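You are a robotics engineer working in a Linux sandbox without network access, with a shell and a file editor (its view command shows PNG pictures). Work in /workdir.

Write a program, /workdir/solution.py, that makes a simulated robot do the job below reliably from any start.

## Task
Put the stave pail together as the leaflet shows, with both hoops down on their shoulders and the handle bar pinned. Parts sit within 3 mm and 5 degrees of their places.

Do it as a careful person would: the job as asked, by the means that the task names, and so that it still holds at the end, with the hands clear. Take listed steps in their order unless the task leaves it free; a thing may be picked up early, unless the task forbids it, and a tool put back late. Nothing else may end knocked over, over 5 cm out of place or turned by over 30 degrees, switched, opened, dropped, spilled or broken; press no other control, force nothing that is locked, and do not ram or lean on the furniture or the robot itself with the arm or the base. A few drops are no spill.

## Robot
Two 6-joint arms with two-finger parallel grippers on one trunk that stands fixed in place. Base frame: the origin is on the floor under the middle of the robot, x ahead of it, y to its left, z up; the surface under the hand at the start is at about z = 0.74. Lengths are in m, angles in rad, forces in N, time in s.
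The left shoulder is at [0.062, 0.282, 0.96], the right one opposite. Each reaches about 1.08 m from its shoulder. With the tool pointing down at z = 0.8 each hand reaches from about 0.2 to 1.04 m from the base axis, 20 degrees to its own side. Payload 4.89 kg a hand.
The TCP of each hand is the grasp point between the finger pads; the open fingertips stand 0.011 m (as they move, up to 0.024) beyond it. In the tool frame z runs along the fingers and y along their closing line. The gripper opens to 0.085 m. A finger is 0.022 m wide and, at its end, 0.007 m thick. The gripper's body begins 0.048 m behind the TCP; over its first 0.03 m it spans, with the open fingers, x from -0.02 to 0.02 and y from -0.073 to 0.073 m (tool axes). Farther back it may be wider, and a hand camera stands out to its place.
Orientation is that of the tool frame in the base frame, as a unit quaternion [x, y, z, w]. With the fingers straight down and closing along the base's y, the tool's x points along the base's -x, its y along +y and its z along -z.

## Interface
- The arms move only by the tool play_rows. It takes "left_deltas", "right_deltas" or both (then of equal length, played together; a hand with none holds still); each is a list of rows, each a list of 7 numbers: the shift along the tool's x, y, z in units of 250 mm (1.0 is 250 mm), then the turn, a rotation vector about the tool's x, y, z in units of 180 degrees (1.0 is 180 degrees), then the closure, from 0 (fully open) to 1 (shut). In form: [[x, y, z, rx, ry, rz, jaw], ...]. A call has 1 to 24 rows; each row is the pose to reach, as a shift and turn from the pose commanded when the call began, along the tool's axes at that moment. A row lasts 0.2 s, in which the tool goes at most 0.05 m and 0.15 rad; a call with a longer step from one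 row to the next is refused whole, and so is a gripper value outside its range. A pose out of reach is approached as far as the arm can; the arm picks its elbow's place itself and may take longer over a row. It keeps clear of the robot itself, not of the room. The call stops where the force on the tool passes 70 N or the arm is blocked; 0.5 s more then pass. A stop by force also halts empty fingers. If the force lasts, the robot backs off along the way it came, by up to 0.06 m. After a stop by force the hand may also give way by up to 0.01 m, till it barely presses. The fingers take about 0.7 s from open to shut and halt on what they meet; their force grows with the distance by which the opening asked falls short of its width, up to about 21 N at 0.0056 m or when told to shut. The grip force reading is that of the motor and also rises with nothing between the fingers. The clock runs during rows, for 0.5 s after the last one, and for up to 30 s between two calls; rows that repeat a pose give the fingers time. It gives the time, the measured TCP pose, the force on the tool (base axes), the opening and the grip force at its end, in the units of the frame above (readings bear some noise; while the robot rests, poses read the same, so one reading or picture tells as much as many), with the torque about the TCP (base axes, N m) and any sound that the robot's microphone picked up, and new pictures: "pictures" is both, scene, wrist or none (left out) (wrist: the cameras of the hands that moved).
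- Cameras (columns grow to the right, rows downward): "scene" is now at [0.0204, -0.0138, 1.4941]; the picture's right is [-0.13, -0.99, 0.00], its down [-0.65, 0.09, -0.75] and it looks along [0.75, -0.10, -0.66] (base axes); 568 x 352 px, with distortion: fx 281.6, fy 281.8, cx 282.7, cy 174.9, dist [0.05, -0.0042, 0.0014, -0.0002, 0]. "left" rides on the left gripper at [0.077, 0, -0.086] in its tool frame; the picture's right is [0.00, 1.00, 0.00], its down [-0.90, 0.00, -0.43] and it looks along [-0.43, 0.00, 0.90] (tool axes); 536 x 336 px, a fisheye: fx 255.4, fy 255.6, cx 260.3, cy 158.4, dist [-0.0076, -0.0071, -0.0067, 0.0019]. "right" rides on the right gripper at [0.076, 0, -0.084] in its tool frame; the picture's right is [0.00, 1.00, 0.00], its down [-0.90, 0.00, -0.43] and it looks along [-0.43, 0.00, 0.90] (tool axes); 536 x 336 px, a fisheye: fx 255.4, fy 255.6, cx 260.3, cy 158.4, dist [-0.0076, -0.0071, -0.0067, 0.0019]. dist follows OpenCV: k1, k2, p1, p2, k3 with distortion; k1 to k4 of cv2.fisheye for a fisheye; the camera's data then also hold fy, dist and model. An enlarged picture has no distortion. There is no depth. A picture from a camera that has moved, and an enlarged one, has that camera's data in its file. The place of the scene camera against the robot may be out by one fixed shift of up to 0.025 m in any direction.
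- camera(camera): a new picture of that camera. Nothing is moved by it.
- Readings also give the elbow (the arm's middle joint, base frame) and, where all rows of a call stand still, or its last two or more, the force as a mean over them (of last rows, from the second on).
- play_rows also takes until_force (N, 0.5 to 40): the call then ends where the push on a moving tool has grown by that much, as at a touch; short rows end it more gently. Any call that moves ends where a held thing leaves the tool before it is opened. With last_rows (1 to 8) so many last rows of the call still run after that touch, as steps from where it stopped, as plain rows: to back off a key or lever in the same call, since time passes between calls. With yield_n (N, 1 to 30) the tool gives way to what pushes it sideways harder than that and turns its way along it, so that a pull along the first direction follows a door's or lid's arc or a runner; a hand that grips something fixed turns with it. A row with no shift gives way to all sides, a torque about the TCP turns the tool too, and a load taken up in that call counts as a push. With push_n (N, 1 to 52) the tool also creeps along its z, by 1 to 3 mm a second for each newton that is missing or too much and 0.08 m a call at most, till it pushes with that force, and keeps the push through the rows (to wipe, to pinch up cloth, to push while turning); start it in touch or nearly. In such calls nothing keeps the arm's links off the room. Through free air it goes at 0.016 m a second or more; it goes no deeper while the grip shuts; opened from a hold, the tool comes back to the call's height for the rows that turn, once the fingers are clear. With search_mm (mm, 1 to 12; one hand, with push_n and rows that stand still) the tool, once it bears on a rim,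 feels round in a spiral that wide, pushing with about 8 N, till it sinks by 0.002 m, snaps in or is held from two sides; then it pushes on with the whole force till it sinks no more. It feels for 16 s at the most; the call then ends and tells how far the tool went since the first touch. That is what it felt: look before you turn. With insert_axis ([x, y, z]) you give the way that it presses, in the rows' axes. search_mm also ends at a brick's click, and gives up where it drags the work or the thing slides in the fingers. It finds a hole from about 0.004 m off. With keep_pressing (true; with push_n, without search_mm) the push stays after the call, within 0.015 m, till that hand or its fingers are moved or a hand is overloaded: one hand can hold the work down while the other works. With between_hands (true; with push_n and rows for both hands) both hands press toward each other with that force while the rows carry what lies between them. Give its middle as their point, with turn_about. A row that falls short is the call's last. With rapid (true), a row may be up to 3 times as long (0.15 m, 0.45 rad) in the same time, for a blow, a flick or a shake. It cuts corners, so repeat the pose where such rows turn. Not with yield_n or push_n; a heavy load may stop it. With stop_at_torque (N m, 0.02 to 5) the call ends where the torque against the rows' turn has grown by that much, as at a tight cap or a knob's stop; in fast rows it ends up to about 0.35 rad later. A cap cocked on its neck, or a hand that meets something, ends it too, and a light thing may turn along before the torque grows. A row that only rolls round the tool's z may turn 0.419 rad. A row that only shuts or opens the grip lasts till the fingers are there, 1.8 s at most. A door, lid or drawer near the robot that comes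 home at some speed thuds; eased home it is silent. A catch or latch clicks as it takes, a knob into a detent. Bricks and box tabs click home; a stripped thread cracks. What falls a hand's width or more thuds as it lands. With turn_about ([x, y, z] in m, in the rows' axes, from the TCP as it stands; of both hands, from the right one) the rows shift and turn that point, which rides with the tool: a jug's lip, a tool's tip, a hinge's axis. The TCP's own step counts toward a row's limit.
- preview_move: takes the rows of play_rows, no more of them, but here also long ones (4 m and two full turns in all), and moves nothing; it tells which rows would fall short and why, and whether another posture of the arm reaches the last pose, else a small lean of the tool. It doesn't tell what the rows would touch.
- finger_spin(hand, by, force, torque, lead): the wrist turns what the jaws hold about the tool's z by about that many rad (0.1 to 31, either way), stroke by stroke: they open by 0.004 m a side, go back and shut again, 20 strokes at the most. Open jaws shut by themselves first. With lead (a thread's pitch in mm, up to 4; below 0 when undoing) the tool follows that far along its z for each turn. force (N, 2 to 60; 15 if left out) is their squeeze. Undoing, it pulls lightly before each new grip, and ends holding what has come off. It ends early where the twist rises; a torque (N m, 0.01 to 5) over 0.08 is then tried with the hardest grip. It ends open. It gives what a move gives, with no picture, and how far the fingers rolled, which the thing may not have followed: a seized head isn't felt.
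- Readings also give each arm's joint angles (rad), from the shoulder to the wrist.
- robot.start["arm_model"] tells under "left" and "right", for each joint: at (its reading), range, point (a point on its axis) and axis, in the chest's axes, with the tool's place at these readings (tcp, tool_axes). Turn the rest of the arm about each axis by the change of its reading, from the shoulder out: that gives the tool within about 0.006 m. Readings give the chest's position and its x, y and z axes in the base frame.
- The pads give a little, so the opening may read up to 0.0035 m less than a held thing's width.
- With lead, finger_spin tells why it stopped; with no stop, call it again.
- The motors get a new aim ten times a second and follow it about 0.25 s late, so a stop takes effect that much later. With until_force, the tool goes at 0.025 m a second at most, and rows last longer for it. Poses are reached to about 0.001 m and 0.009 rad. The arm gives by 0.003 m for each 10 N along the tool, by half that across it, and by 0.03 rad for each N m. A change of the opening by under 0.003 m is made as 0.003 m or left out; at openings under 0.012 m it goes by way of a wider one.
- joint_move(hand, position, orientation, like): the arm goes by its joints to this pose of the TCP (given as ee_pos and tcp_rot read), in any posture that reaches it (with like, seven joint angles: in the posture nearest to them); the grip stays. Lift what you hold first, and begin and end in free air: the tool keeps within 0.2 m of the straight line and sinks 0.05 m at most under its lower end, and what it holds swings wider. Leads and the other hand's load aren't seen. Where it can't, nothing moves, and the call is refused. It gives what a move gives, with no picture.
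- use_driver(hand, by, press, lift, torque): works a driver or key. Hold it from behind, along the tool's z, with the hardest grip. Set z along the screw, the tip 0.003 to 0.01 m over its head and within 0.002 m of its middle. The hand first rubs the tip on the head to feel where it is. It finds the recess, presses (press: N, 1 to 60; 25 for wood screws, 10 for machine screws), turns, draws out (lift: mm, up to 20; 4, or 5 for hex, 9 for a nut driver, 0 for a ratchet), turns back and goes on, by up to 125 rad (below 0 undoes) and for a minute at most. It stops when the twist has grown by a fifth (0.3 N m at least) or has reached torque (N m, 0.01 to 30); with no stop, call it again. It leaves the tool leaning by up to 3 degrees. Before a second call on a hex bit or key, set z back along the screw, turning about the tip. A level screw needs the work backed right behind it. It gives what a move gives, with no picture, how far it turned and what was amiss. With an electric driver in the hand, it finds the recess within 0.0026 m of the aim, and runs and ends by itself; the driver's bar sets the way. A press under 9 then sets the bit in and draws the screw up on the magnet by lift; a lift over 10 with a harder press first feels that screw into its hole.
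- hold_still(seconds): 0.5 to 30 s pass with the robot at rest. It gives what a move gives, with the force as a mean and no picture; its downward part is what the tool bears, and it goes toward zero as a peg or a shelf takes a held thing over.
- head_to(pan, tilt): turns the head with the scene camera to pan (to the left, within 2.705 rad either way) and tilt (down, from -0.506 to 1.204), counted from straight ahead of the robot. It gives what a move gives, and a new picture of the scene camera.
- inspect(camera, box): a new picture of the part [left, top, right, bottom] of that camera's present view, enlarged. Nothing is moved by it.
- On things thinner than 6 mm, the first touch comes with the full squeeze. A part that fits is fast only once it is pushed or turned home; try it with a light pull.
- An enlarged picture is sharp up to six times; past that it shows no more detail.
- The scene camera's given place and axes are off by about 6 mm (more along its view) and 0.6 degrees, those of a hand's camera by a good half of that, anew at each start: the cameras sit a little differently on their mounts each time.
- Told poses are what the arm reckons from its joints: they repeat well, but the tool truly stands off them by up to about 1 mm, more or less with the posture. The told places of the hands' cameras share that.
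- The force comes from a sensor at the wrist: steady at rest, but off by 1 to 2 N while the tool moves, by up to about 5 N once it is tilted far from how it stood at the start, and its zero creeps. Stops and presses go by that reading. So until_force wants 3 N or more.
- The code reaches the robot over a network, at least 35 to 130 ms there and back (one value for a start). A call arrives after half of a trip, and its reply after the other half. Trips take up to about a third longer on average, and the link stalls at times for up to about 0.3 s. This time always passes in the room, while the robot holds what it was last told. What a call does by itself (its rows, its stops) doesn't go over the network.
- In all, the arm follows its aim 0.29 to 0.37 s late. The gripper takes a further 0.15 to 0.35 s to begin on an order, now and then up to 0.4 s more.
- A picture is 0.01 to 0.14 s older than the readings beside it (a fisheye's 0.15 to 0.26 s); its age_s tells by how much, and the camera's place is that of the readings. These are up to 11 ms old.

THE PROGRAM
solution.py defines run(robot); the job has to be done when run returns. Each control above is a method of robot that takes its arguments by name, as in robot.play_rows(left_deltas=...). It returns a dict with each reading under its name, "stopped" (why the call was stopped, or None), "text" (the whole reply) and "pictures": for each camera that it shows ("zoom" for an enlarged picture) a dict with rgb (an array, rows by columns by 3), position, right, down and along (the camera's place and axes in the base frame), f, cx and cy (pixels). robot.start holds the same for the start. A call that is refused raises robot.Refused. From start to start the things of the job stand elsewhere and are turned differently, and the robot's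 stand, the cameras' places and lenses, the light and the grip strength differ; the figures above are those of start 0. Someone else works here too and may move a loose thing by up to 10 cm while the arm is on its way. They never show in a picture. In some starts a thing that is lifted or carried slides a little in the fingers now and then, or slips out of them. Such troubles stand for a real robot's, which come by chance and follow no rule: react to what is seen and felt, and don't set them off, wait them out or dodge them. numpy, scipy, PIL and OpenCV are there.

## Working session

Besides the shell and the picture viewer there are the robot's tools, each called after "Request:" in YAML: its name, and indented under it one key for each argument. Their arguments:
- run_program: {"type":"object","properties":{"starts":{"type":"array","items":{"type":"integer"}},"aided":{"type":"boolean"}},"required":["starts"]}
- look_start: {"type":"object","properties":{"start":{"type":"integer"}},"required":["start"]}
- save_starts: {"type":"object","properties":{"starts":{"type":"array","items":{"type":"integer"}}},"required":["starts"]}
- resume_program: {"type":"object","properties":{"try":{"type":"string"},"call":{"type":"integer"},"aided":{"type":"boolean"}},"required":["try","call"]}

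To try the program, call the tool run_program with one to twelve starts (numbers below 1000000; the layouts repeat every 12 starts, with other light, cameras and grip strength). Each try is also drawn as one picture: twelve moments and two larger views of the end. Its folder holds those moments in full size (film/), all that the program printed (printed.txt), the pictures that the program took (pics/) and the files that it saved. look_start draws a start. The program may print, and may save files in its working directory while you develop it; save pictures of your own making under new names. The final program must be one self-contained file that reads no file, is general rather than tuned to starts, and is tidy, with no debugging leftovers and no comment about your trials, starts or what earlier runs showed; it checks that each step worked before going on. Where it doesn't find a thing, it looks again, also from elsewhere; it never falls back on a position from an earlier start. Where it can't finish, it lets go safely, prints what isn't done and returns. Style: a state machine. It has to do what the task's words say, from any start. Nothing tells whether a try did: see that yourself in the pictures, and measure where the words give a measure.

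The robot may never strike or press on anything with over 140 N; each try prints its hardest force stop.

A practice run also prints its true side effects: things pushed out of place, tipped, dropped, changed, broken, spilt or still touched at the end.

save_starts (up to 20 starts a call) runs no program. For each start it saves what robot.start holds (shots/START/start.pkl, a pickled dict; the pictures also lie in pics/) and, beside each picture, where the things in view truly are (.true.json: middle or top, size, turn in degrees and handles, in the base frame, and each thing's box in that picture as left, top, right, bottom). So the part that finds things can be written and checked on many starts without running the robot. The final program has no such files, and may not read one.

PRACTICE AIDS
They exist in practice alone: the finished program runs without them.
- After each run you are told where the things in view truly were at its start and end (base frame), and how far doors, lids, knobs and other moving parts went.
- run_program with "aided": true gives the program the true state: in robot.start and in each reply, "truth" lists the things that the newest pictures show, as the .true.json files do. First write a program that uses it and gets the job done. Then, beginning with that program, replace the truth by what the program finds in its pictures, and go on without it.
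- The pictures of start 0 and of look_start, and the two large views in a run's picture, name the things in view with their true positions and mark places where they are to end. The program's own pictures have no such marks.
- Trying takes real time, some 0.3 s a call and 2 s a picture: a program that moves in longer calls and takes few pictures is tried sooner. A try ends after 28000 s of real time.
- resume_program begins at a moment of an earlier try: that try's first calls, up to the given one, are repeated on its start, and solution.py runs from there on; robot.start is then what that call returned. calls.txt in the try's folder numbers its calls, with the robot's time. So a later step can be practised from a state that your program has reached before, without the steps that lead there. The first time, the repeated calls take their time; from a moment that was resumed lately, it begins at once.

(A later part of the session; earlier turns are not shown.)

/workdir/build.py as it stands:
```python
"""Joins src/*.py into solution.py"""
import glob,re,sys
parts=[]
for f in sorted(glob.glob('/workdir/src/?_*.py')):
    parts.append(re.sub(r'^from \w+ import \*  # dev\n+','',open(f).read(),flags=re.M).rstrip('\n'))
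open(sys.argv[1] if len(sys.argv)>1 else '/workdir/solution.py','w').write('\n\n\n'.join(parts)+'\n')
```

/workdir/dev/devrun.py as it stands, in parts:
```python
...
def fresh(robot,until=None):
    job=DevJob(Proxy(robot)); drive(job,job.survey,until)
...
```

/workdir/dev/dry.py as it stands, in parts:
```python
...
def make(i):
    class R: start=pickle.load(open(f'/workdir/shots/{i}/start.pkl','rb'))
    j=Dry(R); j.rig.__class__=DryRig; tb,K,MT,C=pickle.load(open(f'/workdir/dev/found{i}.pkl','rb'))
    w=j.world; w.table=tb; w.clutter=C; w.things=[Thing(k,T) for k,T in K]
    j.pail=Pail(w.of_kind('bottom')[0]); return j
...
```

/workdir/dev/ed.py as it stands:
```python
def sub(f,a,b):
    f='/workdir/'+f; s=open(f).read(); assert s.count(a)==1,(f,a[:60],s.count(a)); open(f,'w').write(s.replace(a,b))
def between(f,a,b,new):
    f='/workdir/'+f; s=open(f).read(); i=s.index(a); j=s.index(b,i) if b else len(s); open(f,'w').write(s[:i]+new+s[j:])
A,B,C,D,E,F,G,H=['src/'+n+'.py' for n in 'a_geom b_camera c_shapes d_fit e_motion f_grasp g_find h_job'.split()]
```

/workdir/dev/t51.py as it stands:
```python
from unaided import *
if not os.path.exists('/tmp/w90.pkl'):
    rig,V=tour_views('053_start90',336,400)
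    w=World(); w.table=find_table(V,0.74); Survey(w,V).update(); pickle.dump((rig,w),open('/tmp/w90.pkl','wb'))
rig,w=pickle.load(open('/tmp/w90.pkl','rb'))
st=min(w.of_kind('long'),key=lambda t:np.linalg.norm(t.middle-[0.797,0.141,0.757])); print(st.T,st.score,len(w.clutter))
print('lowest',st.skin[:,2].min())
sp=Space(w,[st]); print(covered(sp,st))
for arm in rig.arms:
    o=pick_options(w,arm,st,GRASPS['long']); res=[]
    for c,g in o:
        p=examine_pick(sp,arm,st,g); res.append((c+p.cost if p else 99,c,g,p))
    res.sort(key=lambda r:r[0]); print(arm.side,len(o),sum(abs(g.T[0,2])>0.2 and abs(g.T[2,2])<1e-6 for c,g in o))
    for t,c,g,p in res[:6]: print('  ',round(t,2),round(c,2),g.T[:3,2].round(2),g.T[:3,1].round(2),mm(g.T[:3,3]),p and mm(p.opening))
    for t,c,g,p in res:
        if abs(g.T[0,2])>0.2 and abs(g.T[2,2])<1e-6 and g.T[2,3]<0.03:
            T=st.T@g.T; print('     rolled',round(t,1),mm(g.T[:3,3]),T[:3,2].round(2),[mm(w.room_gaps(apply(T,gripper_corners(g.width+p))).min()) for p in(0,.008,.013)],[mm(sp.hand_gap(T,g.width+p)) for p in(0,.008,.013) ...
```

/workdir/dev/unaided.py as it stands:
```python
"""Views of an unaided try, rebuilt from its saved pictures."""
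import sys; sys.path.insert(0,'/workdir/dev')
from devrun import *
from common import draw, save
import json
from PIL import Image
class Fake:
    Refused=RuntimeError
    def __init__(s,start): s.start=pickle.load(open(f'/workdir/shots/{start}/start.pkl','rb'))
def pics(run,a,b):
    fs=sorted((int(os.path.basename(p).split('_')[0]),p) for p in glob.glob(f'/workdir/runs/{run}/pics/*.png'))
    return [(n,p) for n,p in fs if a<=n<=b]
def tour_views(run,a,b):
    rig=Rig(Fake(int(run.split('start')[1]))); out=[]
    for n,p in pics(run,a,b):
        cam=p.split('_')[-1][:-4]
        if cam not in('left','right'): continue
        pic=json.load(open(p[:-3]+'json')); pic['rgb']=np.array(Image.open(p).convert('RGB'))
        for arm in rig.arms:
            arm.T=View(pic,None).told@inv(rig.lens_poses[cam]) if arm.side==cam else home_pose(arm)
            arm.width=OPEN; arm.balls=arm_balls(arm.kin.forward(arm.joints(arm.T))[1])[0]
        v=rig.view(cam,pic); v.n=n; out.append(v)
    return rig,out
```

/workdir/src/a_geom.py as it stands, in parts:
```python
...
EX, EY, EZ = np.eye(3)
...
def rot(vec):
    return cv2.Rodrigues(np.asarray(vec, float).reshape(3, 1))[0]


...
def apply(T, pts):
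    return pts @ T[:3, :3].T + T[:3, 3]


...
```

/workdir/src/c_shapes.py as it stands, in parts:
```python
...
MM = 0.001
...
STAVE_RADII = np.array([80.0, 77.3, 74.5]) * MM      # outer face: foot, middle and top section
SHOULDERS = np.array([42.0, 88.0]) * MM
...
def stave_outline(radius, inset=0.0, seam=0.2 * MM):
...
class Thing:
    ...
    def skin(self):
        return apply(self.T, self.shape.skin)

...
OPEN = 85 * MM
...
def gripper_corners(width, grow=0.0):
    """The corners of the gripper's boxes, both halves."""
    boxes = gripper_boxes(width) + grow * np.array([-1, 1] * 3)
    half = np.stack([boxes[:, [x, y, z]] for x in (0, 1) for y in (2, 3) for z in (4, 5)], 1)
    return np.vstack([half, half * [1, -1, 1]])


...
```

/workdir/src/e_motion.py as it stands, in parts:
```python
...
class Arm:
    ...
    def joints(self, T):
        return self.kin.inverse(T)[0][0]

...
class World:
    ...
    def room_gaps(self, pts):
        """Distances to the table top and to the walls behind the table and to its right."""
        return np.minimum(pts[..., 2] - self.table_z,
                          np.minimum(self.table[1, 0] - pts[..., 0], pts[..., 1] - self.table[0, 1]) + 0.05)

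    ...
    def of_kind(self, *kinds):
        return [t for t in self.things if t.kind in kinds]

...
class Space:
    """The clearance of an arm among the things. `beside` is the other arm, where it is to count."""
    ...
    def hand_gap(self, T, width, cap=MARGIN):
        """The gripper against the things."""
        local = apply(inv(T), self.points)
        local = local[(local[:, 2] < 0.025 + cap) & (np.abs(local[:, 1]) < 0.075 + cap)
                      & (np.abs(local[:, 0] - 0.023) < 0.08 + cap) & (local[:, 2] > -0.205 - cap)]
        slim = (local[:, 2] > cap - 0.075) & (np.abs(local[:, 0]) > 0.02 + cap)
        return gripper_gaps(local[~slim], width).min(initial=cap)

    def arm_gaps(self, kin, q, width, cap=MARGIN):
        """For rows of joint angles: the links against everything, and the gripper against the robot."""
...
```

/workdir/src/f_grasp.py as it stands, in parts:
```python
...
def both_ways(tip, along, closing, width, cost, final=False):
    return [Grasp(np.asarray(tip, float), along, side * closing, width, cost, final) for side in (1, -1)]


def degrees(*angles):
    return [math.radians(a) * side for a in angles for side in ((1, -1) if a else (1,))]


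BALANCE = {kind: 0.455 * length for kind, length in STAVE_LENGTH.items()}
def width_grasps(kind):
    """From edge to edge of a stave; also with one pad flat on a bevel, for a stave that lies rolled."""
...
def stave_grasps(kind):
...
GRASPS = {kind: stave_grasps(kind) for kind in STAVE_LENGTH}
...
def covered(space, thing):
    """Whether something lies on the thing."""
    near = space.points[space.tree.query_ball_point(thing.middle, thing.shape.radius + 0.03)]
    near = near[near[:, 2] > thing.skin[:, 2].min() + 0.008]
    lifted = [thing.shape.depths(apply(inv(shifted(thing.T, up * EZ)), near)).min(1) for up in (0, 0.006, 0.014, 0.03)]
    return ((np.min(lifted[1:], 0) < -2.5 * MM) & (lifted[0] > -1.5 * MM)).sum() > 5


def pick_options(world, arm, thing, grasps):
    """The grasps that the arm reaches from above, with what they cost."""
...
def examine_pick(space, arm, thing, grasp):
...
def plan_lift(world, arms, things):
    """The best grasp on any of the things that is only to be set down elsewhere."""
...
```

```bash
cd /workdir/dev && python - <<'EOF'
from ed import *
between(F,'def width_grasps(kind):','def stave_grasps(kind):','''def width_grasps(kind):
    """From edge to edge of a stave: square to its faces, or aslant for a stave that lies rolled."""
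    grasps = []
    for z in np.array([8, 22, 55, 70, 100, 130, 165] if kind == "long" else [8, 20, 30, 55, 65, 108]) * MM:
        outline = stave_outline(STAVE_RADII[np.searchsorted(SHOULDERS, z)])
        corner, offset = outline[outline[:, 0].argmax()], 12 * abs(z - BALANCE[kind])
        for face, lean in itertools.product((1, -1), degrees(0, 15, 30, 45)):
            for deep in np.array([10, 7, 4.5, 2.5] + [0.8, -1.5] * (face > 0)) * MM:
                tip = [0, corner[1] + face * (deep - 11 * MM * abs(math.sin(lean))), z]
                cost = offset + lean ** 2 + 150 * max(7 * MM - deep, 0)
                grasps += both_ways(tip, face * EY * math.cos(lean) + EZ * math.sin(lean), EX, 2 * corner[0], cost)
        for roll, deep in itertools.product(degrees(15, 30), np.array([7.5, 6, 4.5]) * MM):
            closing, outward, _ = rot(roll * EZ).T
            across, out = outline @ closing[:2], outline[:5] @ outward[:2]
            tip = (across.min() + across.max()) / 2 * closing + (out.min() - deep) * outward + z * EZ
            grasps += both_ways(tip, -outward, closing, np.ptp(across), offset + 2 * abs(roll) + 150 * (7.5 * MM - deep))
    return grasps


''')
EOF
python t51.py | head -12; python dry2.py src 6,4,7 | sed 's/\[hid.*\]//'
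```

```text
[[ 0.1501  0.1072 -0.9828  0.8839]
 [-0.8027 -0.5672 -0.1844  0.1622]
 [-0.5772  0.8166  0.0009  0.7494]
 [ 0.      0.      0.      1.    ]] 0.800793641279505 1980
lowest 0.7396269038963993
False
left 55 33
   1.79 1.79 [ 0.26 -0.97 -0.  ] [-0.97 -0.26 -0.  ] [-3.3 25.8 22. ] 59.6
   1.88 1.88 [ 0.26 -0.97 -0.  ] [0.97 0.26 0.  ] [-3.3 25.8 22. ] 59.6
   2.0 2.0 [ 0.5  -0.87 -0.  ] [-0.87 -0.5  -0.  ] [-4.8 18.1 22. ] 59.1
   2.1 2.1 [ 0.5  -0.87 -0.  ] [0.87 0.5  0.  ] [-4.8 18.1 22. ] 59.1
   2.17 2.17 [ 0.5  -0.87 -0.  ] [-0.87 -0.5  -0.  ] [-4.8 18.1  8. ] 59.1
6  Rs2.7/park/drag[39, -10]long/surv Rs0.0/park Ls0.0(clear_site 16s)/park/drag[31, -25]short/surv Rs0.7/park/drag[39, 8]short/surv Rp0.5/park Rl6.0/hand Ll6.0/hand Ls0.4 Rs0.4 Rs1.1 Ls1.1 Rs1.5 Rs0.4 Ls0.4 Ls5.1/hand Rs5.1/hand Rs6.1/hand Lw0.8 Ln0.8 Lb1.1 Rp0.9 cpu 69 motion 567
     {'rows': 927.0, 'sum': 21.5, '>.08': 79.0, '>.14': 16.0}
4 (clear_site 9s)/draw[-67, -19]narrow/surv/drag[-34, 21]long/surv Rl5.9/hand Ll6.4/hand Ls0.5 Rs0.5 Rs1.1 Rs1.1 Ls1.5 Rs0.3 Ls0.4 Rs1.1 Ls1.3 Rs2.1 Rw0.8 Rn0.8 Lb1.1 Rp1.4 cpu 48 motion 402
     {'rows': 695.0, 'sum': 11.2, '>.08': 50.0, '>.14': 13.0, 'fb20L': 1.0}
7  Lp0.1/park/draw[-30, 0]bottom/surv Rl6.6/hand Ll8.9/hand Rs0.5 Ls0.5 Rs1.2 Ls1.3 Rs2.1 Ls0.4 Ls0.4 Ls1.1 Rs2.1 Rs7.1/hand Rw0.8 Rn0.8 Rb5.0/hand Lp1.0 cpu 35 motion 450
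     {'rows': 779.0, 'sum': 6.4, '>.08': 18.0, '>.14': 1.0}
```

```bash
cd /workdir/dev && cat > t52.py <<'EOF'
from dry import *
mm=lambda d:(np.asarray(d)*1000).round(1)
j=make(6); w=j.world; rig=j.rig
st=min(w.of_kind('long'),key=lambda t:np.linalg.norm(t.middle-[0.797,0.141,0.757])); print(st.T,len(w.clutter))
print('lowest',st.skin[:,2].min())
sp=Space(w,[st]); print(covered(sp,st), plan_lift(w,rig.arms,[st]))
for arm in rig.arms[:1]:
    o=pick_options(w,arm,st,GRASPS['long']); res=[]
    for c,g in o:
        p=examine_pick(sp,arm,st,g); T=st.T@g.T
        if g.T[2,3]<0.03: print('     ',p and round(c+p.cost,1),mm(g.T[:3,3]),T[:3,2].round(2),mm([w.room_gaps(apply(T,gripper_corners(g.width+p))).min() for p in(0,.008,.013)]),mm([sp.hand_gap(T,g.width+p) for p in(0,.008,.013)]),mm(sp.arm_gaps(arm.kin,arm.joints(T),OPEN)))
EOF
python t52.py
```

```text
[[ 0.186   0.1774 -0.9664  0.8812]
 [-0.7037 -0.6624 -0.257   0.1701]
 [-0.6857  0.7278  0.0016  0.751 ]
 [ 0.      0.      0.      1.    ]] 1741
lowest 0.7394189593497725
False None
      None [-5.5 19.4  8. ] [-0.06  0.22 -0.97] [0.7 0.9 1.2] [8.9 8.9 8.9] [25.]
      None [-5.5 19.4  8. ] [-0.06  0.22 -0.97] [0.7 0.9 1.2] [15.  14.5 14.2] [25.]
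      None [-5.5 19.4 22. ] [-0.06  0.22 -0.97] [0.7 0.9 1.2] [6.8 5.7 5.1] [25.]
      None [-5.5 19.4 22. ] [-0.06  0.22 -0.97] [0.7 0.9 1.2] [6.8 5.7 5.1] [25.]
      None [-20.4   8.   20. ] [ 0.19 -0.7  -0.69] [ 1.9 -0.8 -2.4] [-6. -6. -6.] [25.]
      None [-20.4   8.   20. ] [ 0.19 -0.7  -0.69] [ 1.9 -0.8 -2.4] [-6. -6. -6.] [25.]
      None [-28.4   8.   20. ] [ 0.19 -0.7  -0.69] [7.4 4.7 3.1] [-8.2 -8.2 -8.2] [25.]
      None [-28.4   8.   20. ] [ 0.19 -0.7  -0.69] [7.4 4.7 3.1] [-7.2 -7.2 -7.2] [25.]
      None [-27.5   8.   12.6] [-0.07 -0.75 -0.66] [5.9 3.2 1.6] [-20.9 -20.9 -20.9] [25.]
      None [-27.5   8.   27.4] [ 0.43 -0.61 -0.66] [5.9 3.2 1.6] [-8.5 -8.5 -8.5] [25.]
      None [-27.5   8.   27.4] [ 0.43 -0.61 -0.66] [5.9 3.2 1.6] [ 0.1 -1.6 -2.7] [25.]
```

```bash
cd /workdir/dev && python - <<'EOF'
from ed import *
sub(F,'np.array([7.5, 6, 4.5]) * MM):','np.array([7.5, 6, 4.5, 3.3]) * MM):')
EOF
python dry2.py src 6 | sed 's/\[hid.*\]//'; cd ..; cat > solution.py <<'EOF'
import sys
sys.path.insert(0,'/workdir/dev')
from devrun import *
def run(robot): fresh(robot,lambda j,s: j.pail and len(j.pail.parts)>=2 and s==j.choose)
EOF
```

```text
6  Rs2.5/park Rs0.0/park Ls0.0(clear_site 18s)/park/drag[31, -25]short/surv Rs0.7/park/drag[39, 8]short/surv Rp0.5/park Rl6.0/hand Ll8.2/hand Ls0.4 Rs0.4 Rs1.1 Ls1.1 Rs1.5 Rs0.4 Ls0.4 Ls5.1/hand Rs5.1/hand Rs6.1/hand Lw0.8 Ln0.8 Lb1.1 Rp0.9 cpu 67 motion 544
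     {'rows': 922.0, 'sum': 21.5, '>.08': 79.0, '>.14': 16.0}
```

Request:
run_program:
  starts: [90,66,91,79]
  aided: true

```text
start 90: the program ran to its end; ended at 582 s after 347 calls; force stops 0; side effects: none; picture: runs/056_start90/film.png
truly, at the start (base frame, m): pail bottom middle [0.661, 0.043, 0.754], turned 12.0 degrees; short stave middle [0.708, -0.373, 0.8], turned -156.0 degrees; short stave middle [0.885, -0.063, 0.8], turned -127.0 degrees; short stave middle [0.824, -0.367, 0.8], turned 101.0 degrees; long stave middle [0.616, -0.343, 0.753], turned 175.0 degrees; short stave middle [0.761, -0.049, 0.759], turned 11.0 degrees; short stave middle [0.701, -0.091, 0.8], turned 5.0 degrees; short stave middle [0.857, 0.052, 0.8], turned -157.0 degrees; short stave middle [0.783, 0.056, 0.756], turned 174.0 degrees; short stave middle [0.877, 0.294, 0.8], turned 86.0 degrees; long stave middle [0.797, 0.141, 0.757], turned 105.0 degrees; short stave middle [0.819, 0.441, 0.8], turned 80.0 degrees; short stave middle [0.812, 0.032, 0.747], turned -11.0 degrees; wide hoop middle [0.586, 0.341, 0.752], turned 30.0 degrees; narrow hoop middle [0.571, -0.214, 0.747], turned -176.0 degrees; handle bar middle [0.51, 0.078, 0.747], turned 100.0 degrees
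truly, at the end (base frame, m): pail bottom middle [0.661, 0.043, 0.754], turned 12.0 degrees; short stave middle [0.708, -0.373, 0.8], turned -156.0 degrees; short stave middle [0.885, -0.063, 0.8], turned -127.0 degrees; short stave middle [0.824, -0.367, 0.8], turned 101.0 degrees; long stave middle [0.647, 0.114, 0.843], turned -168.0 degrees; short stave middle [0.8, -0.043, 0.748], turned 1.0 degrees; short stave middle [0.701, -0.091, 0.8], turned 5.0 degrees; short stave middle [0.857, 0.052, 0.8], turned -157.0 degrees; short stave middle [0.739, -0.5, 0.748], turned 85.0 degrees; short stave middle [0.877, 0.294, 0.8], turned 86.0 degrees; long stave middle [0.676, -0.027, 0.843], turned 12.0 degrees; short stave middle [0.819, 0.441, 0.8], turned 80.0 degrees; short stave middle [0.59, -0.5, 0.747], turned -96.0 degrees; wide hoop middle [0.586, 0.341, 0.752], turned 30.0 degrees; narrow hoop middle [0.571, -0.214, 0.747], turned -176.0 degrees; handle bar middle [0.51, 0.078, 0.747], turned 100.0 degrees
pick: the fingers did not close on the short stave

start 66: the program ran to its end; ended at 730 s after 433 calls; force stops 0; side effects: none; picture: runs/056_start66/film.png
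truly, at the start (base frame, m): pail bottom middle [0.661, 0.043, 0.754], turned 12.0 degrees; short stave middle [0.708, -0.373, 0.8], turned -156.0 degrees; short stave middle [0.885, -0.063, 0.8], turned -127.0 degrees; short stave middle [0.824, -0.367, 0.8], turned 101.0 degrees; long stave middle [0.616, -0.343, 0.753], turned 175.0 degrees; short stave middle [0.761, -0.049, 0.759], turned 11.0 degrees; short stave middle [0.701, -0.091, 0.8], turned 5.0 degrees; short stave middle [0.857, 0.052, 0.8], turned -157.0 degrees; short stave middle [0.783, 0.056, 0.756], turned 174.0 degrees; short stave middle [0.877, 0.294, 0.8], turned 86.0 degrees; long stave middle [0.797, 0.141, 0.757], turned 105.0 degrees; short stave middle [0.819, 0.441, 0.8], turned 80.0 degrees; short stave middle [0.812, 0.032, 0.747], turned -11.0 degrees; wide hoop middle [0.586, 0.341, 0.752], turned 30.0 degrees; narrow hoop middle [0.571, -0.214, 0.747], turned -176.0 degrees; handle bar middle [0.51, 0.078, 0.747], turned 100.0 degrees
truly, at the end (base frame, m): pail bottom middle [0.661, 0.043, 0.754], turned 12.0 degrees; short stave middle [0.708, -0.373, 0.8], turned -156.0 degrees; short stave middle [0.885, -0.063, 0.8], turned -127.0 degrees; short stave middle [0.824, -0.367, 0.8], turned 101.0 degrees; long stave middle [0.647, 0.114, 0.843], turned -169.0 degrees; short stave middle [0.768, -0.055, 0.748], turned 4.0 degrees; short stave middle [0.652, -0.197, 0.747], turned -4.0 degrees; short stave middle [0.857, 0.052, 0.8], turned -157.0 degrees; short stave middle [0.74, -0.49, 0.748], turned 85.0 degrees; short stave middle [0.877, 0.294, 0.8], turned 86.0 degrees; long stave middle [0.676, -0.028, 0.843], turned 12.0 degrees; short stave middle [0.819, 0.441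, 0.8], turned 80.0 degrees; short stave middle [0.951, -0.34, 0.748], turned 175.0 degrees; wide hoop middle [0.586, 0.341, 0.752], turned 30.0 degrees; narrow hoop middle [0.527, -0.237, 0.747], turned -177.0 degrees; handle bar middle [0.51, 0.078, 0.747], turned 100.0 degrees
park: stopped in row 1 (left hand): the held thing left the tool; the commanded pose is now the measured one

start 91: the program ran to its end; ended at 351 s after 220 calls; force stops 0; side effects: none; picture: runs/056_start91/film.png
truly, at the start (base frame, m): pail bottom middle [0.813, 0.014, 0.754], turned -41.0 degrees; short stave middle [0.812, -0.254, 0.809], turned 94.0 degrees; short stave middle [0.978, -0.249, 0.8], turned 76.0 degrees; short stave middle [1.045, -0.251, 0.8], turned -103.0 degrees; long stave middle [0.873, -0.411, 0.746], turned 113.0 degrees; short stave middle [0.649, -0.113, 0.8], turned 58.0 degrees; short stave middle [0.822, -0.371, 0.8], turned 43.0 degrees; short stave middle [0.99, 0.3, 0.8], turned 10.0 degrees; short stave middle [0.91, 0.195, 0.8], turned 50.0 degrees; short stave middle [0.794, 0.19, 0.809], turned -32.0 degrees; long stave middle [0.872, 0.268, 0.756], turned 178.0 degrees; short stave middle [0.803, 0.304, 0.809], turned 154.0 degrees; short stave middle [0.764, 0.44, 0.8], turned 2.0 degrees; wide hoop middle [0.599, 0.307, 0.752], turned 138.0 degrees; narrow hoop middle [0.65, -0.307, 0.747], turned 96.0 degrees; handle bar middle [0.569, 0.04, 0.747], turned 75.0 degrees
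truly, at the end (base frame, m): pail bottom middle [0.785, 0.014, 0.754], turned -41.0 degrees; short stave middle [0.812, -0.254, 0.809], turned 94.0 degrees; short stave middle [0.978, -0.249, 0.8], turned 76.0 degrees; short stave middle [1.045, -0.251, 0.8], turned -103.0 degrees; long stave middle [0.772, -0.057, 0.843], turned -11.0 degrees; short stave middle [0.649, -0.113, 0.8], turned 58.0 degrees; short stave middle [0.822, -0.371, 0.8], turned 43.0 degrees; short stave middle [0.99, 0.3, 0.8], turned 10.0 degrees; short stave middle [0.91, 0.195, 0.8], turned 50.0 degrees; short stave middle [0.794, 0.19, 0.809], turned -32.0 degrees; long stave middle [0.796, 0.085, 0.843], turned 170.0 degrees; short stave middle [0.803, 0.304, 0.809], turned 154.0 degrees; short stave middle [0.764, 0.44, 0.8], turned 2.0 degrees; wide hoop middle [0.599, 0.307, 0.752], turned 138.0 degrees; narrow hoop middle [0.65, -0.307, 0.747], turned 96.0 degrees; handle bar middle [0.569, 0.04, 0.747], turned 75.0 degrees

start 79: the program ran to its end; ended at 378 s after 219 calls; force stops 0; side effects: none; picture: runs/056_start79/film.png
truly, at the start (base frame, m): pail bottom middle [0.813, 0.014, 0.754], turned -41.0 degrees; short stave middle [0.812, -0.254, 0.809], turned 94.0 degrees; short stave middle [0.978, -0.249, 0.8], turned 76.0 degrees; short stave middle [1.045, -0.251, 0.8], turned -103.0 degrees; long stave middle [0.873, -0.411, 0.746], turned 113.0 degrees; short stave middle [0.649, -0.113, 0.8], turned 58.0 degrees; short stave middle [0.822, -0.371, 0.8], turned 43.0 degrees; short stave middle [0.99, 0.3, 0.8], turned 10.0 degrees; short stave middle [0.91, 0.195, 0.8], turned 50.0 degrees; short stave middle [0.794, 0.19, 0.809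], turned -32.0 degrees; long stave middle [0.872, 0.268, 0.756], turned 178.0 degrees; short stave middle [0.803, 0.304, 0.809], turned 154.0 degrees; short stave middle [0.764, 0.44, 0.8], turned 2.0 degrees; wide hoop middle [0.599, 0.307, 0.752], turned 138.0 degrees; narrow hoop middle [0.65, -0.307, 0.747], turned 96.0 degrees; handle bar middle [0.569, 0.04, 0.747], turned 75.0 degrees
truly, at the end (base frame, m): pail bottom middle [0.786, 0.015, 0.754], turned -40.0 degrees; short stave middle [0.812, -0.254, 0.809], turned 94.0 degrees; short stave middle [0.978, -0.249, 0.8], turned 76.0 degrees; short stave middle [1.045, -0.251, 0.8], turned -103.0 degrees; long stave middle [0.775, -0.056, 0.843], turned -10.0 degrees; short stave middle [0.649, -0.113, 0.8], turned 58.0 degrees; short stave middle [0.822, -0.371, 0.8], turned 43.0 degrees; short stave middle [0.99, 0.3, 0.8], turned 10.0 degrees; short stave middle [0.91, 0.195, 0.8], turned 50.0 degrees; short stave middle [0.794, 0.19, 0.809], turned -32.0 degrees; long stave middle [0.799, 0.087, 0.843], turned 170.0 degrees; short stave middle [0.803, 0.304, 0.809], turned 154.0 degrees; short stave middle [0.764, 0.44, 0.8], turned 2.0 degrees; wide hoop middle [0.599, 0.307, 0.752], turned 138.0 degrees; narrow hoop middle [0.65, -0.307, 0.747], turned 96.0 degrees; handle bar middle [0.569, 0.04, 0.747], turned 75.0 degrees
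```

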